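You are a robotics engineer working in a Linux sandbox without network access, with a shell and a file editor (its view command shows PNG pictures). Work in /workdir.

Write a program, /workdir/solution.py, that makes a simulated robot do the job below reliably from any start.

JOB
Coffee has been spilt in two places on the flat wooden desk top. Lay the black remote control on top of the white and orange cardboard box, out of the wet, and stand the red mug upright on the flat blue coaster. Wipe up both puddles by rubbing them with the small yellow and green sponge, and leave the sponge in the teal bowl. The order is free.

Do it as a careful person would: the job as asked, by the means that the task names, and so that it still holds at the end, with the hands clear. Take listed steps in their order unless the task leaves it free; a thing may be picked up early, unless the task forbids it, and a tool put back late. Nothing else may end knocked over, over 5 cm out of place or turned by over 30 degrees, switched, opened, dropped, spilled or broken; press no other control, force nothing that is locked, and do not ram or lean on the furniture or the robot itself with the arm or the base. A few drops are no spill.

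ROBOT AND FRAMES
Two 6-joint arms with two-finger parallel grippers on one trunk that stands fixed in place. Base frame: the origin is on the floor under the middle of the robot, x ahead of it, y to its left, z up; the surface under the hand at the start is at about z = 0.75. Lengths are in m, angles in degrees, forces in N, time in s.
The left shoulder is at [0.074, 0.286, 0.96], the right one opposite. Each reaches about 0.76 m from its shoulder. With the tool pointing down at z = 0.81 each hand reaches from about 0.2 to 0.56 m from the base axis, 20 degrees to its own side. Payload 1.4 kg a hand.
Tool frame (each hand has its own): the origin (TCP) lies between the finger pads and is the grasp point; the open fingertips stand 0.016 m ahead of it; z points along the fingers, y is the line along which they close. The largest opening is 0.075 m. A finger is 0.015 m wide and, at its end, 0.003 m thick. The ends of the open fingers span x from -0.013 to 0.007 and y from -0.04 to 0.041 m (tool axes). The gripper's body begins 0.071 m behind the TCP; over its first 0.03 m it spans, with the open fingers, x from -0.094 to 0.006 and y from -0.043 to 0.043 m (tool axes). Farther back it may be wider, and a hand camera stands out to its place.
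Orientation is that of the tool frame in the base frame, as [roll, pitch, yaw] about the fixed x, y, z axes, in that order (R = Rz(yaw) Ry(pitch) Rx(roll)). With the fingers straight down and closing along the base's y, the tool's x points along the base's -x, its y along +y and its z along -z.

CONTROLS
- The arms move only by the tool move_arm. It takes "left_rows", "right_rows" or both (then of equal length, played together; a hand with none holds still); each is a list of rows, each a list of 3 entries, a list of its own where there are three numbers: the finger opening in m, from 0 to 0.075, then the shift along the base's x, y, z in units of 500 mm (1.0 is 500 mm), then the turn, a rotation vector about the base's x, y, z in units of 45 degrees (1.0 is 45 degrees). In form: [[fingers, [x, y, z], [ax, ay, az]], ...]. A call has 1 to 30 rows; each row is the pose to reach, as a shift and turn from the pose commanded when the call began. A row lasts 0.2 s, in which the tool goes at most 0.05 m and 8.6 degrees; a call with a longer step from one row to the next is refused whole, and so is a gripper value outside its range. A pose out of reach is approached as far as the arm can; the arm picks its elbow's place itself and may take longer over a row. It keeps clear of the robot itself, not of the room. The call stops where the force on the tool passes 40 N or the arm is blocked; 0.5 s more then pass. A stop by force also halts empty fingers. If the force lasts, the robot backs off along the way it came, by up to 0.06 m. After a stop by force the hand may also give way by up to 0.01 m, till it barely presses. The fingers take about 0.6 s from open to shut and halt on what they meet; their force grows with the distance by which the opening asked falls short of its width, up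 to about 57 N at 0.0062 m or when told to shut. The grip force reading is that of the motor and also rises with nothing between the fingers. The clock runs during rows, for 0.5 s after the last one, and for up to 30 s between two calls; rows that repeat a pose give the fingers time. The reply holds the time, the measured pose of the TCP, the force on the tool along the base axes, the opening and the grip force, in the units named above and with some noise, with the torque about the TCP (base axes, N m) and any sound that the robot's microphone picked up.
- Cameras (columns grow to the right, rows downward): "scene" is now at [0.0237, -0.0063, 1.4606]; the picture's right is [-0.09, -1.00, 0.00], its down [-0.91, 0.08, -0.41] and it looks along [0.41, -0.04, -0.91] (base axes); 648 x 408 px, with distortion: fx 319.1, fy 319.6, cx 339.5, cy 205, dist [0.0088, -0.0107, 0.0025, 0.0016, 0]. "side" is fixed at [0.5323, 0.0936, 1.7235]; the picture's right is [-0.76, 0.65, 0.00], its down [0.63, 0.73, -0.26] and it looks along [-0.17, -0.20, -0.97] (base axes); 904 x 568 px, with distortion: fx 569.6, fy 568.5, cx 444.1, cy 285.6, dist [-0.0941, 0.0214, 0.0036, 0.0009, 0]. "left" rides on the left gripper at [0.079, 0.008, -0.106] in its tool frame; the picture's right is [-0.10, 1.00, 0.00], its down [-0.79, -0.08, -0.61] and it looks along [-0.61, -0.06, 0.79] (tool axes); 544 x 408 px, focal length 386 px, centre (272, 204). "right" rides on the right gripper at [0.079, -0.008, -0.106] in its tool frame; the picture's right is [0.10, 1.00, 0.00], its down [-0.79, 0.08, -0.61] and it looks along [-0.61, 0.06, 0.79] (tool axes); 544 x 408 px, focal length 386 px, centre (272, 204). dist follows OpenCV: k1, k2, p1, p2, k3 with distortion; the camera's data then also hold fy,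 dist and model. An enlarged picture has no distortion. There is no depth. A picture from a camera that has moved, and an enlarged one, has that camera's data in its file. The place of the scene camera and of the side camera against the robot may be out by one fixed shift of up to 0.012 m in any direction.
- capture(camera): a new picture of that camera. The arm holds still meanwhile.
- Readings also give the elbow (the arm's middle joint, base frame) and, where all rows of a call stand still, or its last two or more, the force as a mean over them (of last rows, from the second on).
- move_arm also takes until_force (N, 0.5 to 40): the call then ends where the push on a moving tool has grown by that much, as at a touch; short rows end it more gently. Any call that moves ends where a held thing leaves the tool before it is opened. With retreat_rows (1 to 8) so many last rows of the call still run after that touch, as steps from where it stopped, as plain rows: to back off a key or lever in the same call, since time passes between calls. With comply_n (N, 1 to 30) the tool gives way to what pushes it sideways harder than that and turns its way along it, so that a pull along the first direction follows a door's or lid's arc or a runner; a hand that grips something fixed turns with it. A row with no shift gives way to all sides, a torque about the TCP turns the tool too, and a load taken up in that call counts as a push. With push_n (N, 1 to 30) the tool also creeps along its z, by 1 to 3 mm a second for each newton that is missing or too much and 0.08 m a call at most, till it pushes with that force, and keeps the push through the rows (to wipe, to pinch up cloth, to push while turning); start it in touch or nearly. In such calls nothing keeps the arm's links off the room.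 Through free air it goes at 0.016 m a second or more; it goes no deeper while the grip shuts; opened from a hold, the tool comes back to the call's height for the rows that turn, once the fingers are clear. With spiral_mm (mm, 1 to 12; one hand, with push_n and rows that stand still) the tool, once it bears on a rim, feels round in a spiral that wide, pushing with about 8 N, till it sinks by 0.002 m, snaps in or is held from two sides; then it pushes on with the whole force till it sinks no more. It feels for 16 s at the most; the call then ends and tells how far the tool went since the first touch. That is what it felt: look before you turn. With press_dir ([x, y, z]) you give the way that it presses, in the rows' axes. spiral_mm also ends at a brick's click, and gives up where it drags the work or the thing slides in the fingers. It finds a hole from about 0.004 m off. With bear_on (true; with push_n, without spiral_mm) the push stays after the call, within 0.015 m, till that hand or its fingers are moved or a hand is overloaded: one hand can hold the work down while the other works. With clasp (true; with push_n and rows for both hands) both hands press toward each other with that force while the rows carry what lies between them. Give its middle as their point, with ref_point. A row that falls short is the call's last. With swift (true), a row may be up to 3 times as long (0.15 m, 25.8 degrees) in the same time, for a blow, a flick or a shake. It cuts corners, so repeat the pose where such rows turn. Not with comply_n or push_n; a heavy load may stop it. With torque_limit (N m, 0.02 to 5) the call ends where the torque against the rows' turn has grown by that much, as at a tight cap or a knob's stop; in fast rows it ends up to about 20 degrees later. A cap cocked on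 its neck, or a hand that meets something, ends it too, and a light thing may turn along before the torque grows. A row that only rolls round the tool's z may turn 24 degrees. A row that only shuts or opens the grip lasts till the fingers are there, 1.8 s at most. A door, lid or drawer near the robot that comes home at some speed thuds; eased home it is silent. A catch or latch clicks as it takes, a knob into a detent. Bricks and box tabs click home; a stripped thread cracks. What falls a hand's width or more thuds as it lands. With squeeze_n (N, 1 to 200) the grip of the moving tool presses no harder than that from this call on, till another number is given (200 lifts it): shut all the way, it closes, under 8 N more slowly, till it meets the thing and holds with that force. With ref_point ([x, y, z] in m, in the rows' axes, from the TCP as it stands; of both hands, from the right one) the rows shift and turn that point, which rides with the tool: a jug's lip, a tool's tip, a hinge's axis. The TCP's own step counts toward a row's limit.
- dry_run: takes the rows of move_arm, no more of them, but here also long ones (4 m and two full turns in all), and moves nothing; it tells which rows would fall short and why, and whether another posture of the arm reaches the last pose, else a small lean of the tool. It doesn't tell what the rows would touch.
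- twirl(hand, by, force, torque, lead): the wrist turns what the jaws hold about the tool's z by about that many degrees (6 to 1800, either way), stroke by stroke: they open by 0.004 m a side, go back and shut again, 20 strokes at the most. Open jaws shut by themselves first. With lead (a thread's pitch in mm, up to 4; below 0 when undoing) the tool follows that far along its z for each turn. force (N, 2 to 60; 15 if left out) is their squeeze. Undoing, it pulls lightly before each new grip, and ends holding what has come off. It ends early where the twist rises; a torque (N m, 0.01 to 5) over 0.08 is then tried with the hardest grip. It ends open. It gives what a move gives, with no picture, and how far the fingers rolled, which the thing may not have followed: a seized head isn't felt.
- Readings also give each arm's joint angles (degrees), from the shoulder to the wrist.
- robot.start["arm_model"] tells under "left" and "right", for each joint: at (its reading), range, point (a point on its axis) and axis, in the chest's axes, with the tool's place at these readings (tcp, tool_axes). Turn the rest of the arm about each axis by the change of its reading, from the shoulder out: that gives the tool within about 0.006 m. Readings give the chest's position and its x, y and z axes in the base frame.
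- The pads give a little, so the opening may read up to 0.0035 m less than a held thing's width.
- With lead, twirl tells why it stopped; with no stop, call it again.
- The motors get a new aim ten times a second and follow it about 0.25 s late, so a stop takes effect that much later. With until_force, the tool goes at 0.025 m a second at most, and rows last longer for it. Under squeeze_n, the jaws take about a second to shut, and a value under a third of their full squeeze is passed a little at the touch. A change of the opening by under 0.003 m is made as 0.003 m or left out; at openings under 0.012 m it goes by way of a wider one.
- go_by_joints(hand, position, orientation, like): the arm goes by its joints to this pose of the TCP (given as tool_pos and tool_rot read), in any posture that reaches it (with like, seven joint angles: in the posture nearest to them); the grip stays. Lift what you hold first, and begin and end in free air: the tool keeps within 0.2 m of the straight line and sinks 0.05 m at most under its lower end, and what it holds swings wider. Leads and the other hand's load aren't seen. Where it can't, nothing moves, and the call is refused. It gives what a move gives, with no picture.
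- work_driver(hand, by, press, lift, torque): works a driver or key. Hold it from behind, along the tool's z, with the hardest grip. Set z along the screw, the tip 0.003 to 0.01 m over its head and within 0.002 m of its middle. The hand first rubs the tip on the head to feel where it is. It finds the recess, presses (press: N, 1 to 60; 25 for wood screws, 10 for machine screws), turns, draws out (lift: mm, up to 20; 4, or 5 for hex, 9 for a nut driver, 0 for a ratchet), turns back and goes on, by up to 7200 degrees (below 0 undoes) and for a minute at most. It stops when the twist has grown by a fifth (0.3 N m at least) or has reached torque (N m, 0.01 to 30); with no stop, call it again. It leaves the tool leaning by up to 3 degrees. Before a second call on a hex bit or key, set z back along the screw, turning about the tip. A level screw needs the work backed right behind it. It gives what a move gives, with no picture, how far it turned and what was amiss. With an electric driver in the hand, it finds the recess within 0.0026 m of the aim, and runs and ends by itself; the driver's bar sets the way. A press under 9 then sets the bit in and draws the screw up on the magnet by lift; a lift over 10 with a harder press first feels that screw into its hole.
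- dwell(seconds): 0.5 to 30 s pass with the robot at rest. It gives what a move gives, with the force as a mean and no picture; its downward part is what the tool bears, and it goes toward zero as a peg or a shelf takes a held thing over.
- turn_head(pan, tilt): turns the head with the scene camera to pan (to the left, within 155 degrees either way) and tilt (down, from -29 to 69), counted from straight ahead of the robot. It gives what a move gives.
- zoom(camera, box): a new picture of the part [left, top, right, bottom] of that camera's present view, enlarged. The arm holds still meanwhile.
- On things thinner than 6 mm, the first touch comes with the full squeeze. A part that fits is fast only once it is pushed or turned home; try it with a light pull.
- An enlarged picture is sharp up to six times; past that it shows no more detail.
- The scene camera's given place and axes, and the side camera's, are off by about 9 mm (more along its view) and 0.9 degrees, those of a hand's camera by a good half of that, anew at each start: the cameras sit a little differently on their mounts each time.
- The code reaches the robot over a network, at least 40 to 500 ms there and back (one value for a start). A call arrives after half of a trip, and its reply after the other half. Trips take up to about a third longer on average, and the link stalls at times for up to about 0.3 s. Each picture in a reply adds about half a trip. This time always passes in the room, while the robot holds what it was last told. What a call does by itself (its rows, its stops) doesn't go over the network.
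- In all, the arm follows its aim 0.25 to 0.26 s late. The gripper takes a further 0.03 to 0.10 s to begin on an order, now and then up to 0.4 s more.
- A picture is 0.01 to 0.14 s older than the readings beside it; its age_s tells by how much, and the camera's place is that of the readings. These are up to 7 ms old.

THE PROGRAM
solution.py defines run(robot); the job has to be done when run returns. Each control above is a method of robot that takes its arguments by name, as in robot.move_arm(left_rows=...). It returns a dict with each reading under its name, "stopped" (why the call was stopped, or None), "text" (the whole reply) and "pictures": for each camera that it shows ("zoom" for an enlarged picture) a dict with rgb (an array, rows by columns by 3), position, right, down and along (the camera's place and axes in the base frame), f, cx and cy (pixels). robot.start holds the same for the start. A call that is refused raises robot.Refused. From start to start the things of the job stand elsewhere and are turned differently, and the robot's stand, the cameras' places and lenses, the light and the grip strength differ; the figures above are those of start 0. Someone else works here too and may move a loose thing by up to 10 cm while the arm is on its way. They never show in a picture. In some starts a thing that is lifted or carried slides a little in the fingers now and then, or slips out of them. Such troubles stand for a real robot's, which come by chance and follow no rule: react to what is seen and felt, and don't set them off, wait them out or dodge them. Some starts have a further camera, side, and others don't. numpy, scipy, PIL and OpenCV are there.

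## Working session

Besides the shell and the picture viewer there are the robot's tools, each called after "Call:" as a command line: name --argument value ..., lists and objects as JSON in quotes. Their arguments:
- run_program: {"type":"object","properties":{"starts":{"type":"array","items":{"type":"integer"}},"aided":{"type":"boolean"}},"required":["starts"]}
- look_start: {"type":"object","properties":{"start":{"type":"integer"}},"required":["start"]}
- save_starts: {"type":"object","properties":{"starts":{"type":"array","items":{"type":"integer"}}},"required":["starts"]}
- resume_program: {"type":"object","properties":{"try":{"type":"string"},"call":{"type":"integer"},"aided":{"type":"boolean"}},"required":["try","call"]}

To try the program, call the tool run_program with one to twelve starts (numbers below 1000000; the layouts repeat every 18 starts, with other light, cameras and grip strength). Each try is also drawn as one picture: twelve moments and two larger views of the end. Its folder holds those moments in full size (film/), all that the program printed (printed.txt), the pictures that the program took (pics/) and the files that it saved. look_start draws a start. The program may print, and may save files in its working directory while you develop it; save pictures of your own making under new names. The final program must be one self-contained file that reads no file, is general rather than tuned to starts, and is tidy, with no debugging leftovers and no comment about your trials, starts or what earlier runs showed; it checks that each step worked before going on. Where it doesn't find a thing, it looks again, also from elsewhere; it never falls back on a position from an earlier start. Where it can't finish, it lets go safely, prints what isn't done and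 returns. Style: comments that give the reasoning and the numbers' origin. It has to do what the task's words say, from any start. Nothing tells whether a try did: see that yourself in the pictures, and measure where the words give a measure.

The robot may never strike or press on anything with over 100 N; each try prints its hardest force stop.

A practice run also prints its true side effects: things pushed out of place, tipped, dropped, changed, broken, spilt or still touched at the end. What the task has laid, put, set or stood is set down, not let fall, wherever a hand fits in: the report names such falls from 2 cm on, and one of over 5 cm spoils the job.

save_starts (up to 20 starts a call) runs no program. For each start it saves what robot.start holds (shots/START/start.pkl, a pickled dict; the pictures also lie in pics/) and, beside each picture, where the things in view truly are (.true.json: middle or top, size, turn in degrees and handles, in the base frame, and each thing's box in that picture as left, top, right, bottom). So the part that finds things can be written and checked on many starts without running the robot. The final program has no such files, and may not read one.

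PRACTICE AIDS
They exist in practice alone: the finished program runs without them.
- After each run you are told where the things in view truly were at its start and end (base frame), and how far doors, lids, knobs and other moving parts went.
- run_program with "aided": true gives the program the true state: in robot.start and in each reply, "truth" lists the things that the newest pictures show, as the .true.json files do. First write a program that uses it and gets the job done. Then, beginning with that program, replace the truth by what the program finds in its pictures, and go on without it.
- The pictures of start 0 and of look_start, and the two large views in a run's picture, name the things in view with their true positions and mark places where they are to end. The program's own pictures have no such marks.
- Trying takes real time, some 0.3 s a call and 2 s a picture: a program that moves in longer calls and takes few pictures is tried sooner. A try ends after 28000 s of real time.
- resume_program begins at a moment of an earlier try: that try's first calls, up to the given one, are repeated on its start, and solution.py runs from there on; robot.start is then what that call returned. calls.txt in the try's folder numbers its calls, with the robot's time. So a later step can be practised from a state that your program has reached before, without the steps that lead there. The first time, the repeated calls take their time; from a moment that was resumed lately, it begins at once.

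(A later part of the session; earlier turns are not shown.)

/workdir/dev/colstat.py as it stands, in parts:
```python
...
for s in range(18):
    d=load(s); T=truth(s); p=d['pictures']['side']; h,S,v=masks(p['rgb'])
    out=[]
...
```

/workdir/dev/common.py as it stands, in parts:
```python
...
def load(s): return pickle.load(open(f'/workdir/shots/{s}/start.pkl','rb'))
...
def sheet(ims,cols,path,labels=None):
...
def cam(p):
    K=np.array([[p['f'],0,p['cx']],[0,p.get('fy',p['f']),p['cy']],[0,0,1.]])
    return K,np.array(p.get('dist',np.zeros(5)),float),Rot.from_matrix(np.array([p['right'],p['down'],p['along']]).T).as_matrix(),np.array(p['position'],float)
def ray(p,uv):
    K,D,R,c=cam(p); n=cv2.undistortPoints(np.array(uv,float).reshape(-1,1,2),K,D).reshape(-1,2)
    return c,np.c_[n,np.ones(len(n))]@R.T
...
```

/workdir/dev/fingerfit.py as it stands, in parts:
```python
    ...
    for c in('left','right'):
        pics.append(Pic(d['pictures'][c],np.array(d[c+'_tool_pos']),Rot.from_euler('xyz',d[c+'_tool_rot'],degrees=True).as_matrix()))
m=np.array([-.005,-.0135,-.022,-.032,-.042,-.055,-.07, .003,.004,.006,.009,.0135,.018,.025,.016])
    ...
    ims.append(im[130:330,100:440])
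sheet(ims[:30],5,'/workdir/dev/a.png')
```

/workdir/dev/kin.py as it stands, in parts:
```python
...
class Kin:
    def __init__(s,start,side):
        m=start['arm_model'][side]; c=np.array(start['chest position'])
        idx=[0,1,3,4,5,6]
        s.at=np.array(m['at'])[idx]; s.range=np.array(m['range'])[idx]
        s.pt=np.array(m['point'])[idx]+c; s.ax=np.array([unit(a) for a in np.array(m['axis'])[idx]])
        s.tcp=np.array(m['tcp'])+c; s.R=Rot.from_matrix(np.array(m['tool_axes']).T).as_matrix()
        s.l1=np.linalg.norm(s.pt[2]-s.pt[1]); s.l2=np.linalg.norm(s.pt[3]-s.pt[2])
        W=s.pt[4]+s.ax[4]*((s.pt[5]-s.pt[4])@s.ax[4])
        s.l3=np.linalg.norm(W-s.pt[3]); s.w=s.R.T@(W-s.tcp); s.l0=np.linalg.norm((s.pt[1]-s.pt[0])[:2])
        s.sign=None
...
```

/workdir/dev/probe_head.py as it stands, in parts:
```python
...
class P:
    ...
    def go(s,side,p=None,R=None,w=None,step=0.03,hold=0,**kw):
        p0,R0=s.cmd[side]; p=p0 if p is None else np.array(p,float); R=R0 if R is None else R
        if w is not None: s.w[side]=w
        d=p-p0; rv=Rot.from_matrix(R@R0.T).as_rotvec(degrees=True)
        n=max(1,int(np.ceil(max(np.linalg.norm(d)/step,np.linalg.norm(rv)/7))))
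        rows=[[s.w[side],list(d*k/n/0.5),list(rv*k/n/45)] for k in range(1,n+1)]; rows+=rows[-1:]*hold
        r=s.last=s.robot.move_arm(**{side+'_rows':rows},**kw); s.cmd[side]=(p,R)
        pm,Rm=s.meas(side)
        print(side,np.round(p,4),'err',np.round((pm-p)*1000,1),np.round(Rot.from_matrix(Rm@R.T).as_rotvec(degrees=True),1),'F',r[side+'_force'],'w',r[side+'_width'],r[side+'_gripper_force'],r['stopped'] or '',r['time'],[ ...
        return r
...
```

```bash
cd /workdir; cat > src/a_head.py <<'E'
"""Tidy the desk: mug onto the coaster, remote onto the box, wipe up, sponge into the bowl."""
import itertools
from dataclasses import dataclass, replace

import cv2
import numpy as np
from scipy.ndimage import map_coordinates
from scipy.optimize import least_squares
from scipy.spatial.transform import Rotation

UP = np.array([0.0, 0.0, 1.0])
DESK_Z = 0.75                  # top of the desk
MAT_Z = 0.753                  # top of the black desk mat
WORK_X = (0.18, 0.82)          # the part of the desk where the things of the job are sought
WORK_Y = (-0.50, 0.45)
OPEN = 0.075                   # widest opening of the fingers


class Setback(Exception):
    """A step did not work out; the hand is put in order and the desk looked over again."""


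def turn(vector):
    """Rotation matrix for a rotation vector in degrees."""
    return Rotation.from_rotvec(vector, degrees=True).as_matrix()


def turn_between(start, end):
    """Rotation vector (degrees, base axes) that takes one orientation to another."""
    return Rotation.from_matrix(end @ start.T).as_rotvec(degrees=True)


def along(yaw):
    """Level unit vector that points to the given yaw."""
    return np.array([np.cos(np.radians(yaw)), np.sin(np.radians(yaw)), 0.0])


def bearing(vector):
    return np.degrees(np.arctan2(vector[1], vector[0]))


def wrap(angle, period=360.0):
    return (angle + period / 2) % period - period / 2


def level_gap(a, b):
    """Distance between two points as seen from above."""
    return float(np.hypot(a[0] - b[0], a[1] - b[1]))

E
cat > src/b_vision.py <<'E'

# ------------------------------------------------------------------------------ the things

@dataclass(frozen=True)
class Shape:
    """An upright block with rounded corners, known by its colour. Sizes are measured, in m."""
    colour: str
    length: float
    width: float
    height: float
    corner: float
    taper: float = 0.0         # how much the foot is drawn in on every side

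    @property
    def is_round(self):
        return self.corner >= self.length / 2

    def ring(self, z, inset=0.0):
        """The block's level section at height z, in its own axes."""
        radius = max(self.corner - inset, 0.0)
        a, b = self.length / 2 - inset - radius, self.width / 2 - inset - radius
        steps = np.linspace(0, 90, 9 if self.is_round else 4)
        return np.array([(sx * a, sy * b, z) + radius * along(90 * quarter + step)
                         for quarter, (sx, sy) in enumerate([(1, 1), (-1, 1), (-1, -1), (1, -1)])
                         for step in steps])


MUG = Shape("red", 0.078, 0.078, 0.095, 0.039, 0.002)
COASTER = Shape("blue", 0.110, 0.090, 0.014, 0.001)
BOX = Shape("carton", 0.170, 0.095, 0.060, 0.001)
REMOTE = Shape("dark", 0.180, 0.042, 0.018, 0.008)
BOWL = Shape("teal", 0.130, 0.130, 0.041, 0.065, 0.010)
SPONGE = Shape("foam", 0.090, 0.060, 0.031, 0.007)
SPONGE_ON_EDGE = Shape("foam", 0.090, 0.031, 0.060, 0.004)
POWER_KEY = np.array([0.068, 0.009, 0.021])    # the remote's red key, in the remote's own axes
# Middle line of the mug's handle: (distance from the mug's axis, height).
HANDLE = np.array([(0.048, 0.081), (0.060, 0.081), (0.070, 0.070), (0.072, 0.055),
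                   (0.066, 0.040), (0.050, 0.028)])


@dataclass
class Thing:
    """A shape at a place. For the mug, yaw is the way its handle points."""
    shape: Shape
    foot: np.ndarray           # middle of its underside
    yaw: float = 0.0
    support: float = 0.0       # share of its outline that the picture bore out

    @property
    def top(self):
        return self.foot[2] + self.shape.height

    def place(self, own):
        return own @ turn(self.yaw * UP).T + self.foot

    def own(self, points):
        return (points - self.foot) @ turn(self.yaw * UP)

    def corners(self):
        s = self.shape
        return self.place(np.vstack([s.ring(0, s.taper), s.ring(s.height)]))

    def handle(self):
        return self.place(np.c_[HANDLE[:, 0], np.zeros(len(HANDLE)), HANDLE[:, 1]])

    def gap(self, points):
        """Distance of each point from the block; below zero inside it."""
        s, own = self.shape, self.own(points)
        flat = np.abs(own[..., :2]) - (s.length / 2 - s.corner, s.width / 2 - s.corner)
        side = (np.linalg.norm(np.maximum(flat, 0), axis=-1)
                + np.minimum(flat.max(axis=-1), 0) - s.corner)
        above = own[..., 2] - s.height
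        return (np.hypot(np.maximum(side, 0), np.maximum(above, 0))
                + np.minimum(np.maximum(side, above), 0))

    def border(self, view):
        """Closed line in space round the part of the thing that shows its colour."""
        if self.shape is not MUG:
            corners = self.corners()
            hull = cv2.convexHull(view.project(corners).astype(np.float32), returnPoints=False)
            return corners[hull.ravel()]
        # The mug is white inside, so only the near half of its wall is red.
        radius = MUG.corner
        half = np.degrees(np.arccos(min(radius / max(level_gap(view.pos, self.foot), 1e-3), 0.9)))
        arc = np.array([along(bearing(view.pos - self.foot) + a) for a in np.linspace(-half, half, 19)])
        return self.foot + np.vstack([arc * (radius - MUG.taper) + 0.002 * UP,
                                      arc[-1] * radius + 0.012 * UP,
                                      arc[::-1] * radius + MUG.height * UP,
                                      arc[0] * radius + 0.012 * UP])


# ------------------------------------------------------------------------------ seeing

class View:
    """A picture without distortion (a hand's, or an enlarged one) and where it was taken from."""

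    def __init__(self, picture):
        self.rgb = picture["rgb"]
        self.size = np.array(self.rgb.shape[1::-1])
        self.f = picture["f"]
        self.centre = np.array([picture["cx"], picture["cy"]]) - 0.5    # counted in pixel middles
        self.pos = np.array(picture["position"], float)
        self.axes = Rotation.from_matrix(
            np.array([picture["right"], picture["down"], picture["along"]]).T).as_matrix()
        self.hidden = np.zeros(self.rgb.shape[:2], np.uint8)            # where something is in the way
        smooth = cv2.GaussianBlur(self.rgb.astype(np.float32) / 255, (0, 0), 0.8)
        self.hue, self.sat, self.val = cv2.split(cv2.cvtColor(smooth, cv2.COLOR_RGB2HSV))

    def project(self, points):
        own = (points - self.pos) @ self.axes
        return own[..., :2] / np.maximum(own[..., 2:], 0.01) * self.f + self.centre

    def on_level(self, pixels, z):
        """Where the pixels' rays meet the level plane at height z."""
        flat = (np.asarray(pixels, float) - self.centre) / self.f
        rays = np.concatenate([flat, np.ones_like(flat[..., :1])], axis=-1) @ self.axes.T
        return self.pos + rays * (z - self.pos[2]) / np.minimum(rays[..., 2:], -1e-3)

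    def scale(self, point):
        """Pixels per metre at a point."""
        return self.f / max((point - self.pos) @ self.axes[:, 2], 0.03)

    def cover(self, points, margin=0):
        """Mask of the pixels that the points' hull takes up, widened by a margin in pixels."""
        hull = cv2.convexHull(np.clip(self.project(points), -3000, 3000).round().astype(np.int32))
        mask = cv2.fillConvexPoly(np.zeros_like(self.hidden), hull, 1)
        return cv2.polylines(mask, [hull], True, 1, 2 * margin + 1)

    def hide(self, points, margin=3):
        self.hidden |= self.cover(points, margin)

    def sees(self, pixels):
        inside = np.all((pixels > 2) & (pixels < self.size - 3), axis=-1)
        return inside & (pick(self.hidden, pixels) == 0)

    def evidence(self, colour):
        """A map that is higher by about 1 on a thing of this colour than around it.

        The bounds lie well outside the spread of hue and saturation that light and
        cameras cause, and between the colours that are alike (mug and wallet, box and
        coffee, bowl and coaster).
        """
        hue, sat, val = self.hue, self.sat, self.val
        if colour == "dark":           # the remote is at least three times darker than wood or box
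            return -np.log(val + 0.06) / np.log(3.0)

        def tint(low, high, least_sat, least_val):
            return ((hue - low) % 360 < high - low) & (sat > least_sat) & (val > least_val)

        if colour == "red":
            mask = tint(-15, 11, 0.62, 0.12)
        elif colour == "key":
            mask = tint(-20, 12, 0.42, 0.15)
        elif colour == "blue":
            mask = tint(204, 240, 0.25, 0.30)
        elif colour == "teal":
            mask = tint(160, 203, 0.18, 0.10)
        elif colour == "foam":
            mask = tint(75, 165, 0.22, 0.08) | tint(40, 75, 0.35, 0.12)
        elif colour == "green":
            mask = tint(75, 150, 0.35, 0.25)
        elif colour == "coffee":
            mask = tint(14, 39, 0.50, 0.06) & (val < 0.62)
        elif colour == "orange":
            mask = tint(14, 42, 0.50, 0.55)
        else:                          # carton: orange or white
            mask = tint(14, 42, 0.50, 0.45) | ((sat < 0.14) & (val > 0.42))
        return mask.astype(np.float32)


def pick(image, pixels):
    """Values of an image at the nearest pixels."""
    u = np.clip(np.rint(pixels[..., 0]).astype(int), 0, image.shape[1] - 1)
    v = np.clip(np.rint(pixels[..., 1]).astype(int), 0, image.shape[0] - 1)
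    return image[v, u]


def outline(view, thing, count=120):
    """Points evenly spread along a thing's border in the picture, and their outward normals."""
    line = thing.border(view)
    line = np.vstack([line, line[:1]])
    pixels = view.project(line)
    sides = np.diff(pixels, axis=0)
    length = np.linalg.norm(sides, axis=1) + 1e-9
    ends = np.cumsum(np.linalg.norm(np.diff(line, axis=0), axis=1) + 1e-9)
    marks = (np.arange(count) + 0.5) / count * ends[-1]
    index = np.searchsorted(ends, marks)
    points = np.stack([np.interp(marks, np.r_[0, ends], line[:, k]) for k in range(3)], axis=1)
    sense = np.sign(cv2.contourArea(pixels.astype(np.float32), oriented=True))
    return points, (sense * np.c_[sides[:, 1], -sides[:, 0]] / length[:, None])[index]


def trace_edges(contrast, pixels, normals, reach):
    """Along each normal, the best step within reach: its place and its strength from 0 to 1."""
    offsets = np.arange(-reach, reach + 0.1, 0.5)
    spots = pixels + offsets[:, None, None] * normals
    steps = np.clip(contrast(spots, normals), 0, None)
    best = (steps * (1 - 0.3 * np.abs(offsets[:, None]) / reach)).argmax(axis=0)
    near = np.abs(offsets[:, None] - offsets[best]) <= 3
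    weights = steps ** 2 * near + 1e-9
    shift = (weights * offsets[:, None]).sum(axis=0) / weights.sum(axis=0)
    return pixels + shift[:, None] * normals, np.minimum(steps[best, np.arange(len(best))], 1.0)


def sample(image, pixels):
    return map_coordinates(image, [pixels[..., 1], pixels[..., 0]], order=1, mode="nearest")


def softened(miss, limit):
    """Misses that count less and less beyond the limit, so that stray edges do no harm."""
    return miss / np.sqrt(1 + (miss / limit) ** 2)


def search(view, guess, span, yaws):
    """Slide and turn the guess over a grid, and keep the place where its outline fits best."""
    evidence = view.evidence(guess.shape.colour)
    step = 0.004
    depth = max(step * view.scale(guess.foot), 2.0)
    evidence = cv2.GaussianBlur(evidence, (0, 0), depth / 2)
    grid = np.arange(-span, span + step / 2, step)
    shifts = np.array([(x, y, 0.0) for x in grid for y in grid])
    best, best_score = guess, -np.inf
    for yaw in yaws:
        points, normals = outline(view, replace(guess, yaw=yaw), 60)
        pixels = view.project(points + shifts[:, None])
        steps = pick(evidence, pixels - depth * normals) - pick(evidence, pixels + depth * normals)
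        score = (np.clip(steps, -1, 1) * view.sees(pixels)).mean(axis=1)
        if score.max() > best_score:
            best_score = score.max()
            best = replace(guess, foot=guess.foot + shifts[score.argmax()], yaw=yaw)
    return best


def refine(view, guess, pivot=None):
    """Fit a thing's outline to the edges in the picture.

    A hand's camera leans by some degrees more than it reads. With a pivot (the TCP) that
    lean about the pivot and a few mm of height are fitted too, so that the result is right
    relative to the fingers. Returns the thing and the lean as a rotation vector.
    """
    evidence = view.evidence(guess.shape.colour)
    loose = pivot is not None
    # Allowed spread of x, y, z (m), yaw and the two leans (degrees), from the robot's data.
    spread = np.array([0.05, 0.05, 0.004 if loose else 1e-5, 20.0] + [3.0 if loose else 1e-3] * 2)
    pivot = pivot if loose else guess.foot

    def contrast(spots, normals):
        return sample(evidence, spots - 2 * normals) - sample(evidence, spots + 2 * normals)

    def posed(state):
        change = state * spread
        thing = replace(guess, foot=guess.foot + change[:3], yaw=guess.yaw + change[3])
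        return thing, np.r_[change[4:], 0.0]

    def shown(points, lean):
        return view.project((points - pivot) @ turn(lean) + pivot)

    state = np.zeros(6)
    wide = max(0.007 * view.scale(guess.foot), 5.0)
    for reach in (wide, wide, wide * 0.6, 5.0, 4.0):
        thing, lean = posed(state)
        points, normals = outline(view, thing)
        own = thing.own(points)
        edges, strength = trace_edges(contrast, shown(points, lean), normals, reach)
        weight = strength * view.sees(edges) * (strength > 0.3)

        def misses(state):
            thing, lean = posed(state)
            return ((shown(thing.place(own), lean) - edges) * normals).sum(axis=1)

        # Neighbouring edge points err together, so each counts as if it were 3 px uncertain.
        state = least_squares(
            lambda s: np.r_[weight * softened(misses(s), reach / 2) / 3, s], state).x
    thing, lean = posed(state)
    borne_out = (weight > 0) & (np.abs(misses(state)) < max(2.0, wide / 5))
    visible = view.sees(shown(thing.place(own), lean))
    thing.support = borne_out.sum() / max(visible.sum(), len(own) / 3)
    return thing, lean


def blobs(view, colour, z, least_area):
    """Patches of a colour over the work area, largest first: (middle at height z, area, mask)."""
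    mask = (view.evidence(colour) > 0.5).astype(np.uint8) & (1 - view.hidden)
    mask = cv2.morphologyEx(mask, cv2.MORPH_OPEN, np.ones((3, 3), np.uint8))
    count, labels, stats, middles = cv2.connectedComponentsWithStats(mask)
    found = []
    for k in range(1, count):
        middle = view.on_level(middles[k], z)
        area = stats[k, cv2.CC_STAT_AREA] / view.scale(middle) ** 2
        if area >= least_area and WORK_X[0] < middle[0] < WORK_X[1] and WORK_Y[0] < middle[1] < WORK_Y[1]:
            found.append((middle, area, labels == k))
    return sorted(found, key=lambda blob: -blob[1])


def find(view, shape, z, seed_colour=None, span=0.04):
    """The best fit of a shape that stands at height z, sought round the patches of its colour."""
    yaws = [0.0] if shape.is_round else np.arange(0.0, 180.0, 7.5)
    fits = [refine(view, search(view, Thing(shape, np.r_[middle[:2], z]), span, yaws))[0]
            for middle, _, _ in blobs(view, seed_colour or shape.colour, z + shape.height / 2, 3e-4)[:3]]
    return max(fits, key=lambda thing: thing.support, default=None)


def find_handle(view, mug):
    """Turn the mug to where most of its handle falls on red outside of its body."""
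    red = cv2.GaussianBlur(view.evidence("red"), (0, 0), 1.5)
    body = view.cover(mug.corners(), 2)
    yaws = np.arange(-180.0, 180.0, 4.0)
    scores = []
    for yaw in yaws:
        pixels = view.project(replace(mug, yaw=yaw).handle())
        scores.append(((pick(red, pixels) - 0.3) * (pick(body, pixels) == 0)).sum())
    scores = np.convolve(np.tile(scores, 3), np.ones(3), "same")[len(yaws):2 * len(yaws)]
    return replace(mug, yaw=float(yaws[scores.argmax()]))

E
cat > dev/build.sh <<'E'
#!/bin/bash
cd /workdir; cat src/[a-y]_*.py > dev/sol.py
E
chmod +x dev/build.sh; dev/build.sh; cat >> dev/common.py <<'E'
def true_thing(S,T,name):
    key={'mug':'mug','coaster':'printed coaster','box':'thermal box','remote':'remote control','bowl':'food bowl','sponge':'sponge'}[name]
    t=T[key]; c=np.array(t['centre'],float); shape=getattr(S,name.upper())
    if name=='sponge':
        k=np.array(t['corners'])[:,:2]; e=[k[1]-k[0],k[2]-k[1]]; e=max(e,key=np.linalg.norm)
        return S.Thing(shape,np.r_[c[:2],c[2]-0.016],S.bearing(e))
    yaw=t['yaw']+(90 if name=='remote' else 0); c[2]=t['foot_top_z'][0]
    if name=='mug': c=c-0.019*S.along(yaw)
    return S.Thing(shape,c,yaw)
def draw(S,view,things,im=None,lean=None,pivot=None,col=(255,0,255)):
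    im=(255*(view.rgb/255.)**0.7).astype(np.uint8) if im is None else im
    for t in things:
        P=S.outline(view,t)[0]
        if t.shape is S.MUG: P=np.vstack([P,t.handle()])
        if lean is not None: P=(P-pivot)@S.turn(lean)+pivot
        for q in view.project(P):
            if np.abs(q).max()<5000: cv2.circle(im,(int(round(q[0])),int(round(q[1]))),1,col,-1)
    return im
E
cat > dev/t1.py <<'E'
from common import *; import sol as S, time
log=pickle.load(open('/workdir/runs/004_start0/log.pkl','rb')); log2=pickle.load(open('/workdir/runs/002_start0/log.pkl','rb'))
ims=[]
for r in (log2[4],log[11][2]):
    v=S.View(r['pictures']['zoom']); T={t['name']:t for t in r['truth']}; th=[]
    for n,z,seed,span in [('mug',.753,None,.04),('coaster',.753,None,.04),('box',.753,'orange',.07),('bowl',.75,None,.04),('sponge',.75,None,.04)]:
        t0=time.time(); t=S.find(v,getattr(S,n.upper()),z,seed,span); tt=true_thing(S,T,n)
        if n=='mug': t=S.find_handle(v,t)
        print(n,(t.foot-tt.foot)*1000,round(t.yaw),tt.yaw,round(t.support,2),round(time.time()-t0,2)); th.append(t)
    tt=true_thing(S,T,'remote'); t=S.refine(v,S.search(v,tt,.04,[-7,0,7]))[0]; th.append(t); print((t.foot-tt.foot)*1000,t.yaw,t.support)
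    ims.append(cv2.resize(draw(S,v,th),None,fx=1.5,fy=1.5))
    m=np.zeros_like(v.rgb)
    for c,col in [('carton',(255,255,255)),('red',(255,0,0)),('blue',(0,0,255)),('teal',(0,255,255)),('foam',(0,255,0)),('coffee',(150,80,0))]: m[v.evidence(c)>.5]=col
    ims.append(cv2.resize(m,None,fx=1.5,fy=1.5))
sheet(ims,2,'/workdir/dev/a.png')
E
cd dev; python3 t1.py
```

```text
mug [-9.9915  9.3306  0.    ] -84 -83.0 0.64 0.06
coaster [-14.4382  13.1646  -0.    ] 37 37.0 0.65 0.18
box [-12.5075  10.8599  -0.0001] 91 -90.0 0.79 0.3
bowl [-13.2243  22.6767  -0.    ] 16 -167.0 0.58 0.08
sponge [-8.9104 20.2051  0.    ] 38 -141.34019174590992 1.0 0.28
[-17.3227  16.7211  -0.    ] 0.07407473481434815 0.4583333333333333
mug [ 10.01  16.27 -23.  ] -60 -58.0 0.66 0.09
coaster [-10.6134   9.3907  -0.    ] 37 37.0 0.44 0.15
box [-10.5623  11.0541  -0.    ] 92 -90.0 0.77 0.28
bowl [-14.1622  22.7732  -0.    ] 14 -167.0 0.61 0.1
sponge [-8.9969 20.2002  0.    ] 38 -141.34019174590992 0.99 0.26
[-17.2785  16.6829  -0.    ] -0.0025885091788596768 0.5
```

View /workdir/dev/a.png

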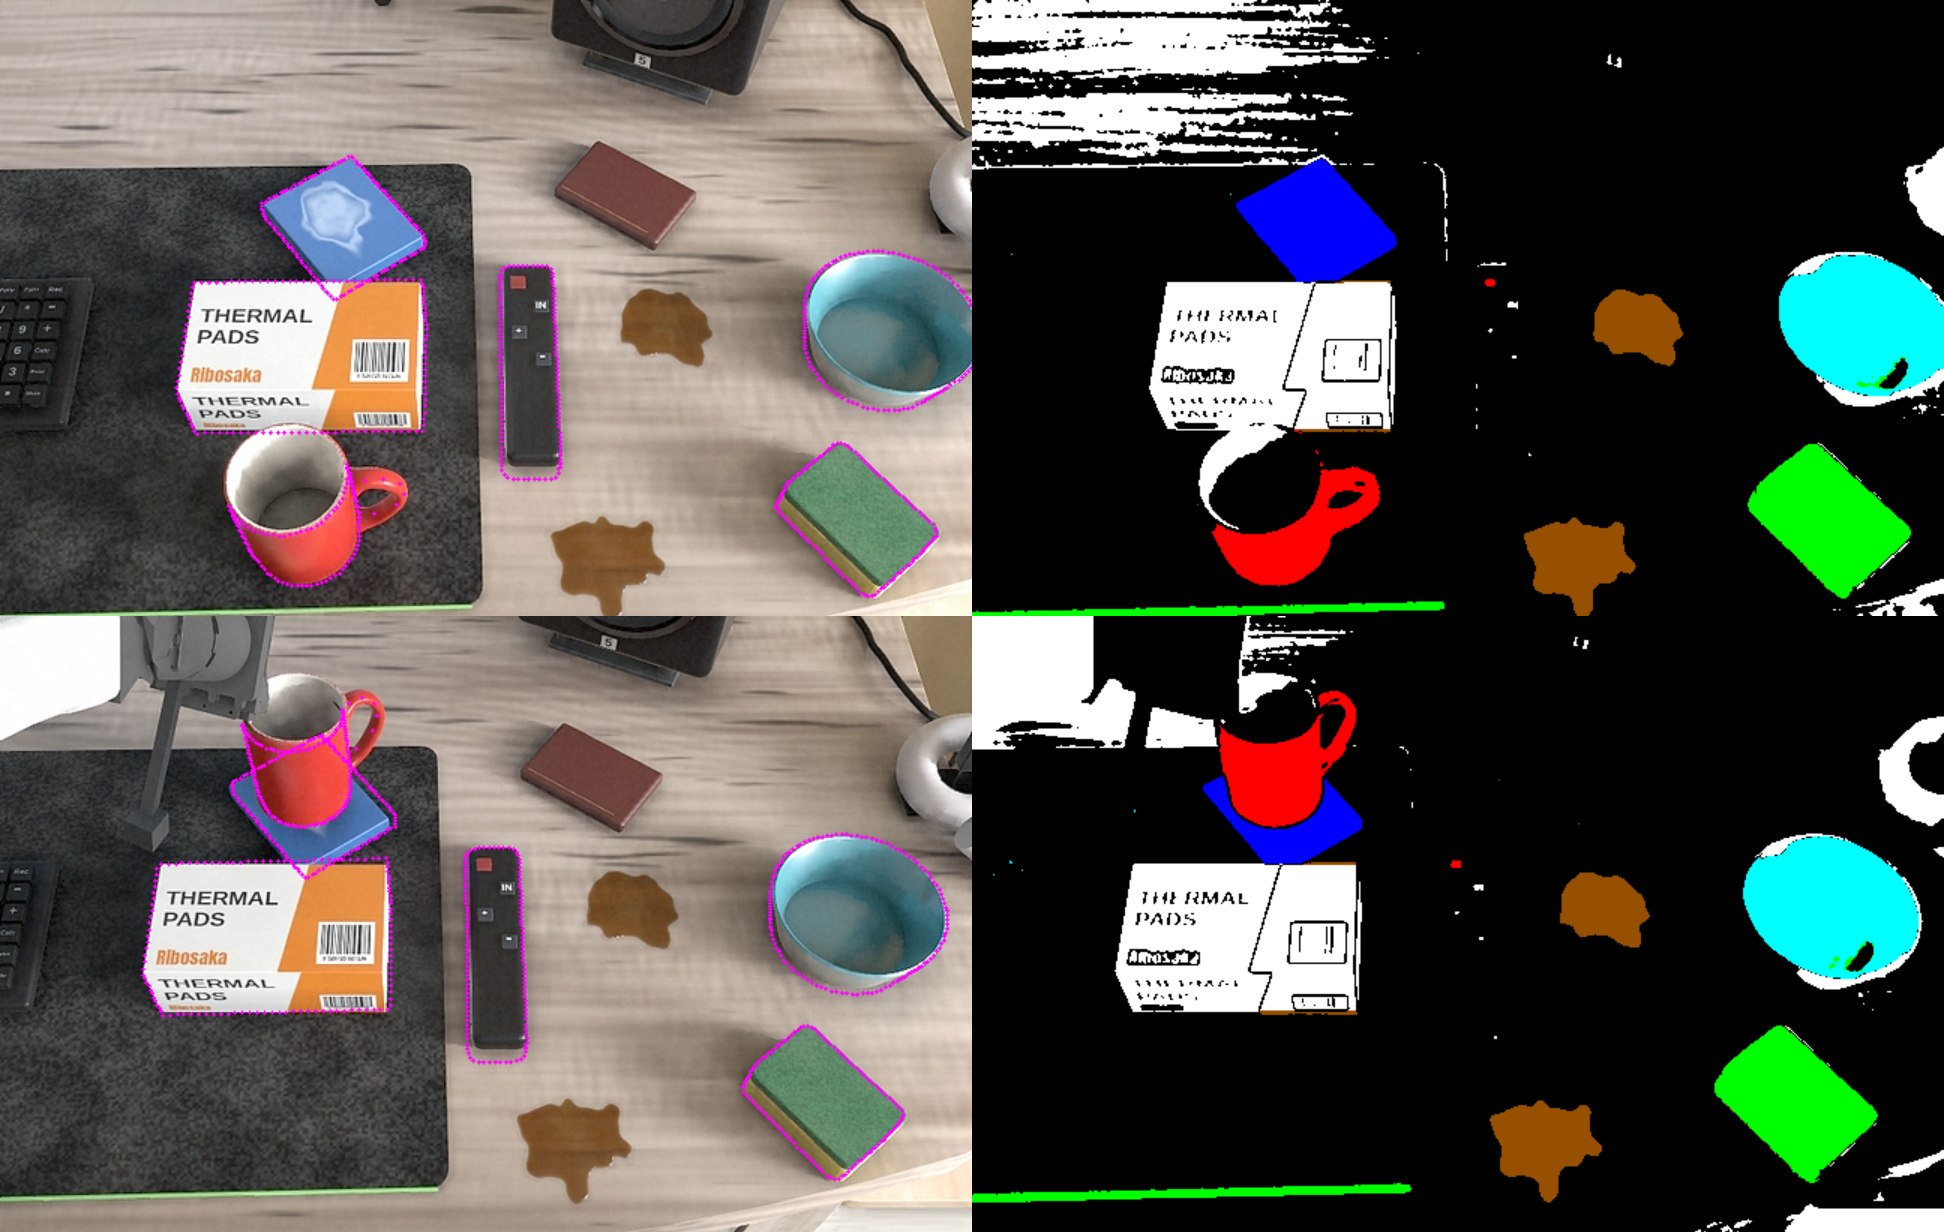

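```bash
cd /workdir; cat > src/c_arm.py <<'E'

# ------------------------------------------------------------------------------ the arms

@dataclass(frozen=True)
class Pose:
    """A place of the TCP. The fingers point down, leaning forward by tilt toward heading."""
    pos: np.ndarray
    heading: float
    tilt: float

    @property
    def axes(self):
        return turn(self.heading * UP) @ turn([0, -self.tilt, 0]) @ np.diag([-1.0, 1.0, -1.0])

    def shifted(self, shift):
        return replace(self, pos=self.pos + shift)

    def at_height(self, z):
        return replace(self, pos=np.r_[self.pos[:2], z])


# A finger, measured in the hands' own pictures: at each z of the tool, the x of its
# slanted edge and its thickness. Its straight edge lies at x = 0.006.
FINGER_Z = np.array([0.016, 0.008, 0.0, -0.010, -0.020, -0.030, -0.040, -0.050])
FINGER_X = np.array([-0.0046, -0.0126, -0.0193, -0.0257, -0.0322, -0.0385, -0.070, -0.094])
FINGER_THICK = np.array([0.0027, 0.0033, 0.0042, 0.0055, 0.0087, 0.013, 0.017, 0.029])
TIP_DROP = 0.016               # the fingertips lie this far below the TCP, at any tilt used here


def finger(side, width):
    """Corner points of one finger in the tool's axes."""
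    return np.array([(x, side * (width / 2 + out), z)
                     for z, slant, thick in zip(FINGER_Z, FINGER_X, FINGER_THICK)
                     for x in (0.006, slant) for out in (0.0, thick)])


def finger_edges(width):
    """The lines along which a hand's camera sees the fingers end, in the tool's axes."""
    lines = []
    for side in (-1, 1):
        z = np.linspace(0.014, -0.022, 20)
        lines.append(np.c_[np.interp(-z, -FINGER_Z, FINGER_X), np.full(20, side * width / 2), z])
        z = np.linspace(0.015, -0.038, 24)
        lines.append(np.c_[np.interp(-z, [-0.016, 0.0], [0.004, 0.006]),
                           side * (width / 2 + np.interp(-z, -FINGER_Z, FINGER_THICK)), z])
        lines.append(np.array([(0.003, side * (width / 2 + out), 0.016) for out in (0.0008, 0.002)]))
    return lines


class Arm:
    """One arm: its reach, its soft joints and its hand's camera."""

    def __init__(self, robot, side):
        self.robot, self.side = robot, side
        self.outward = 1.0 if side == "left" else -1.0
        model = robot.start["arm_model"][side]
        joints = np.array(model["point"]) + robot.start["chest position"]
        self.base, shoulder, _, elbow, wrist = joints[:5]
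        self.shoulder_z, self.shoulder_out = shoulder[2], level_gap(shoulder, self.base)
        self.upper, self.fore = np.linalg.norm(elbow - shoulder), np.linalg.norm(wrist - elbow)
        self.read(robot.start)
        # Rows count from the pose last commanded, so that pose is kept as the aim. The trim
        # is how far the aim has to lie off the wanted pose to make up for sag and friction.
        self.aim_pos, self.aim_axes = self.pos, self.axes
        self.pose = Pose(self.pos, bearing(-self.axes[:, 0]), 0.0)
        self.trim_pos, self.trim_turn = np.zeros(3), np.zeros(3)
        self.opening = self.width
        self.mount = np.zeros(6)       # error of the camera's mount: shift (m) and turn (degrees)

    def read(self, reply):
        self.pos = np.array(reply[self.side + "_tool_pos"], float)
        self.axes = Rotation.from_euler("xyz", reply[self.side + "_tool_rot"], degrees=True).as_matrix()
        self.width = reply[self.side + "_width"]
        self.squeeze = reply[self.side + "_gripper_force"]

    # -- reach and room

    def posture(self, pose):
        """The margin (degrees) to the nearest end of a joint, and balls (x, y, z, r) round the wrist."""
        axes = pose.axes
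        # From the arm model: the last two axes cross here, 0.074 m beyond the wrist's pitch joint.
        centre = pose.pos + axes @ (-0.044, 0.0, -0.166)
        out = along(bearing(centre - self.base))
        across = np.cross(UP, out)
        link = axes[:, 2] - across * (axes[:, 2] @ across)
        link /= np.linalg.norm(link)
        wrist = centre - 0.074 * link
        ahead, high = (wrist - self.base) @ out - self.shoulder_out, wrist[2] - self.shoulder_z
        cosine = (ahead ** 2 + high ** 2 - self.upper ** 2 - self.fore ** 2) / (2 * self.upper * self.fore)
        bend = np.arccos(np.clip(cosine, -1, 1))
        lift = np.arctan2(ahead, high) - np.arctan2(self.fore * np.sin(bend),
                                                    self.upper + self.fore * np.cos(bend))
        elbow = np.degrees(bend) + 13.75                   # the elbow reads 13.75 when straight
        pitch = 180 - np.degrees(np.arctan2(link @ out, -link[2]) + lift) - elbow
        front = np.cross(link, across)
        roll = np.degrees(np.arctan2(axes[:, 1] @ front, axes[:, 1] @ np.cross(front, axes[:, 2])))
        sway = np.degrees(np.arcsin(axes[:, 2] @ across))
        margin = min(elbow - 30, 175 - elbow, 88 - abs(pitch), 88 - abs(sway), 118 - abs(roll),
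                     88 + np.degrees(lift), (level_gap(centre, self.base) - 0.10) * 500)
        balls = np.array([np.r_[centre, 0.035], np.r_[centre + 0.055 * front, 0.037], np.r_[wrist, 0.045]])
        return margin, balls

    def body(self, pose, width):
        """The hand and wrist at a pose as balls (x, y, z, r): (fingers, all the rest)."""
        fingers = np.vstack([finger(-1, width), finger(1, width)])
        rest = np.array([(x, y, -0.085, 0.005) for x in (0.006, -0.094) for y in (-0.043, 0.043)]
                        + [(x, 0.008 * self.outward, -0.117, r)
                           for x, r in ((0.0, 0.01), (0.03, 0.008), (0.055, 0.008), (0.081, 0.017))])
        axes = pose.axes
        rest[:, :3] = rest[:, :3] @ axes.T + pose.pos
        return (np.c_[fingers @ axes.T + pose.pos, np.zeros(len(fingers))],
                np.vstack([rest, self.posture(pose)[1]]))

    def facing(self, pos, heading):
        """The heading, counted so that it lies within half a turn of the arm's own direction."""
        own = bearing(pos - self.base)
        return own + wrap(heading - own)

    def between(self, start, end, share):
        """A pose on the way. It swings round the shoulder, and so stays within reach."""
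        swing = [bearing(p.pos - self.base) for p in (start, end)]
        radius = [level_gap(p.pos, self.base) for p in (start, end)]

        def mix(pair):
            return pair[0] + share * (pair[1] - pair[0])

        pos = self.base + mix(radius) * along(mix(swing))
        return Pose(np.r_[pos[:2], mix([start.pos[2], end.pos[2]])],
                    mix([start.heading, end.heading]), mix([start.tilt, end.tilt]))

    # -- moving

    def play(self, poses):
        """Command poses, one a row, with the trim added."""
        trim = turn(self.trim_turn)
        aims = [(pose.pos + self.trim_pos, trim @ pose.axes) for pose in poses]
        rows, last = [], (self.aim_pos, self.aim_axes)
        for pos, axes in aims:
            twist = turn_between(last[1], axes)
            parts = int(max(np.linalg.norm(pos - last[0]) / 0.045, np.linalg.norm(twist) / 8.0)) + 1
            rows += [(last[0] + (pos - last[0]) * k / parts, turn(twist * k / parts) @ last[1])
                     for k in range(1, parts + 1)]
            last = pos, axes
        # Short calls keep every row's turn well below half a turn, where it would be ambiguous.
        for first in range(0, len(rows), 20):
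            self.send(rows[first:first + 20])
        self.pose = poses[-1]

    def send(self, aims):
        rows = [[float(self.opening), ((pos - self.aim_pos) / 0.5).tolist(),
                 (turn_between(self.aim_axes, axes) / 45).tolist()] for pos, axes in aims]
        reply = self.robot.move_arm(**{self.side + "_rows": rows})
        self.read(reply)
        self.aim_pos, self.aim_axes = aims[-1]
        if reply["stopped"]:
            # After a stop the robot takes the place that the tool got to as its command.
            self.aim_pos, self.aim_axes = self.pos, self.axes
            self.pose = replace(self.pose, pos=self.pos, heading=self.facing(self.pos, bearing(self.axes[:, 1]) - 90),
                                tilt=np.degrees(np.arccos(np.clip(-self.axes[2, 2], -1, 1))))
            self.drop_trim()
            raise Setback(f"the {self.side} arm was stopped: {reply['stopped']}")

    def move(self, end, pace=0.03):
        """Go to a pose by about pace metres a row."""
        turning = np.linalg.norm([end.heading - self.pose.heading, end.tilt - self.pose.tilt])
        rows = int(max(np.linalg.norm(end.pos - self.pose.pos) / pace, turning / min(pace * 300, 7.0))) + 1
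        self.play([self.between(self.pose, end, k / rows) for k in range(1, rows + 1)])

    def settle(self, within=0.002, tries=3, height=True):
        """The soft joints stop short of the aim; add what is missing to the trim."""
        for _ in range(tries):
            short = (self.pose.pos - self.pos) * (1, 1, height)
            askew = turn_between(self.axes, self.pose.axes)
            if np.linalg.norm(short) < within and np.linalg.norm(askew) < 1.2:
                return
            if np.linalg.norm(short) > 0.04:
                raise Setback(f"the {self.side} hand is held up on its way")
            self.trim_pos = self.trim_pos + short
            self.trim_turn = self.trim_turn + askew * (np.linalg.norm(askew) >= 1.2)
            self.play([self.pose])

    def drop_trim(self):
        self.trim_pos, self.trim_turn = np.zeros(3), np.zeros(3)

    def set_opening(self, opening):
        self.opening = opening
        self.play([self.pose] * 2)

    # -- the hand's camera

    def take(self):
        return View(self.robot.capture(camera=self.side)["pictures"][self.side])

    def look(self):
        """A picture from the hand with its mount put right and the fingers marked."""
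        view = self.take()
        view.pos = view.pos + view.axes @ self.mount[:3]
        view.axes = view.axes @ turn(self.mount[3:])
        for side in (-1, 1):
            points = finger(side, self.width) @ self.axes.T + self.pos
            view.hide(points[:20], 5)
            view.hide(points[16:], 5)
        return view

    def calibrate(self, shots):
        """Find how the camera sits on its mount, from where the open fingers show in its pictures.

        A shot is (view, TCP, tool axes). The fingers stay put while the background changes,
        so the mean of the pictures' edges shows them alone.
        """
        view, pos, axes = shots[0]
        lines = [(line @ axes.T + pos - view.pos) @ view.axes for line in finger_edges(OPEN)]
        logs = [cv2.GaussianBlur(np.log(shot[0].rgb.astype(np.float32) + 12), (0, 0), 1.0) for shot in shots]

        def shown(points, shift):
            moved = points - shift
            return moved[..., :2] / moved[..., 2:] * view.f + view.centre

        def contrast(spots, normals):
            steps = [np.linalg.norm(pick(log, spots + 1.5 * normals) - pick(log, spots - 1.5 * normals), axis=-1)
                     for log in logs]
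            return np.mean(np.tanh(np.array(steps) / 0.5), axis=0)

        tangents = np.vstack([np.gradient(shown(line, 0.0), axis=0) for line in lines])
        normals = tangents[:, ::-1] * (1, -1) / np.linalg.norm(tangents, axis=1, keepdims=True)
        points = np.vstack(lines)
        # The mount is out by about 3 mm across the view and 6 mm along it: search four times as far.
        across = np.arange(-0.012, 0.0121, 0.0008)
        best, best_score = np.zeros(3), -1.0
        for depth in np.arange(-0.026, 0.0261, 0.0015):
            shifts = np.array([(x, y, depth) for x in across for y in across])
            score = contrast(shown(points, shifts[:, None]), normals).mean(axis=1)
            if score.max() > best_score:
                best, best_score = shifts[score.argmax()], score.max()
        edges, strength = trace_edges(contrast, shown(points, best), normals, 3.0)
        spread = np.array([0.004, 0.004, 0.008, 0.3, 0.3, 0.3])

        def misses(state):
            mount = state * spread
            miss = ((shown((points - mount[:3]) @ turn(mount[3:]), 0.0) - edges) * normals).sum(axis=1)
            return np.r_[strength * softened(miss, 1.5), state]

        self.mount = least_squares(misses, np.r_[best, 0, 0, 0] / spread).x * spread
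        return best_score

E
dev/build.sh; cat > dev/t2.py <<'E'
from common import *; import sol as S, time, types, kin
d=load(0); rob=types.SimpleNamespace(start=d)
for side in ('left','right'):
    a=S.Arm(rob,side); k=kin.Kin(d,side)
    for p,h,t in [((.45,.1*a.outward,.85),-60,30),((.35,.2*a.outward,.8),70,20),((.6,.2*a.outward,.85),0,50)]:
        P=S.Pose(np.array(p),h,t); q,e=k.ik(P.pos,P.axes); m,b=a.posture(P); print(q,round(e,2),round(m,1),b[1:,:3].ravel(),k.fk(q)[2][3])
for s in range(6):
    d=load(s); rob=types.SimpleNamespace(start=d)
    for side in ('left','right'):
        a=S.Arm(rob,side); t=time.time(); sc=a.calibrate([(S.View(d['pictures'][side]),a.pos,a.axes)]); print(s,side,round(sc,2),a.mount[:3]*1000,a.mount[3:],round(time.time()-t,1))
d=load(0)
for name,A,B in [('front right',(566,259),(412,72)),('front left',(112,300),(853,358))]:
    c1,d1=ray(d['pictures']['scene'],[A]); c2,d2=ray(d['pictures']['side'],[B])
    for z in (.8,.85,.9): print(name,z,c1+d1[0]*(z-c1[2])/d1[0,2],c2+d2[0]*(z-c2[2])/d2[0,2])
E
cd dev; python3 t2.py
```

```text
[ 23.6688  27.8343 101.9286  25.2873  72.7628 -32.4955] 0.0 62.7 [0.4732 0.1189 1.039  0.399  0.1514 1.0829] [0.3988 0.1514 1.0831]
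[ 21.9229  20.8929 122.7101  37.0884 109.9858  92.0425] 0.0 26.0 [0.3957 0.165  0.9704 0.3456 0.1852 1.045 ] [0.3455 0.185  1.0452]
[12.7886 37.4475 97.6016 -4.3468 99.7559  8.2989] 0.0 67.6 [0.5361 0.1921 1.0321 0.4464 0.2124 1.0387] [0.4462 0.2123 1.0388]
[ 33.0346  42.1553  76.7426  62.8479 119.9598  93.5053] 0.0 24.5 [ 0.4736 -0.0312  1.0141  0.4294 -0.0599  1.0897] [ 0.4294 -0.0597  1.09  ]
[ 16.7044  16.4598 129.5831  21.6789  74.0915 -51.5736] 0.0 45.4 [ 0.3962 -0.199   0.9827  0.3297 -0.219   1.0433] [ 0.3295 -0.2191  1.0437]
[12.7838 37.4168 97.6245 -4.3369 99.7654  8.2991] 0.0 67.6 [ 0.5361 -0.1921  1.0321  0.4464 -0.2124  1.0387] [ 0.4462 -0.2124  1.0389]
0 left 0.88 [-2.4366 -2.6552 -7.8404] [ 0.2543 -0.0571 -0.1425] 0.4
0 right 0.76 [-2.1298 -1.2804 -2.6319] [ 0.2396 -0.1039 -0.1257] 0.3
1 left 0.83 [-1.5477  2.7205 20.5902] [0.0446 0.0921 0.2116] 0.3
1 right 0.71 [-5.8386 -2.5513 -5.3691] [0.1482 0.0326 0.1836] 0.3
2 left 0.88 [-3.0474  2.406   1.8911] [0.1972 0.052  0.165 ] 0.3
2 right 0.76 [-0.5634  2.5388 -6.062 ] [-0.0257  0.005   0.2333] 0.3
3 left 0.88 [ 0.9206 -0.3342  4.3393] [ 0.1705 -0.0481 -0.0896] 0.3
3 right 0.73 [-5.3086  2.666  -8.4458] [ 0.1177 -0.2887 -0.5586] 0.4
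4 left 0.85 [0.6552 3.9623 8.2119] [-0.1687 -0.023  -0.117 ] 0.3
4 right 0.82 [-1.0595 -1.6405 -3.3347] [0.0242 0.0851 0.095 ] 0.3
5 left 0.86 [-0.8947  3.9604 -5.7785] [-0.0547 -0.0847 -0.2219] 0.3
5 right 0.78 [ 5.4126 -4.7242  0.301 ] [ 0.1753 -0.1142 -0.422 ] 0.4
front right 0.8 [ 0.155  -0.4956  0.8   ] [ 0.1439 -0.4562  0.8   ]
front right 0.85 [ 0.145  -0.4585  0.85  ] [ 0.1649 -0.4265  0.85  ]
front right 0.9 [ 0.1351 -0.4215  0.9   ] [ 0.186  -0.3967  0.9   ]
front left 0.8 [0.1548 0.44   0.8   ] [-0.0754  0.4505  0.8   ]
front left 0.85 [0.1449 0.4062 0.85  ] [-0.0425  0.4312  0.85  ]
front left 0.9 [0.135  0.3724 0.9   ] [-0.0096  0.4119  0.9   ]
```

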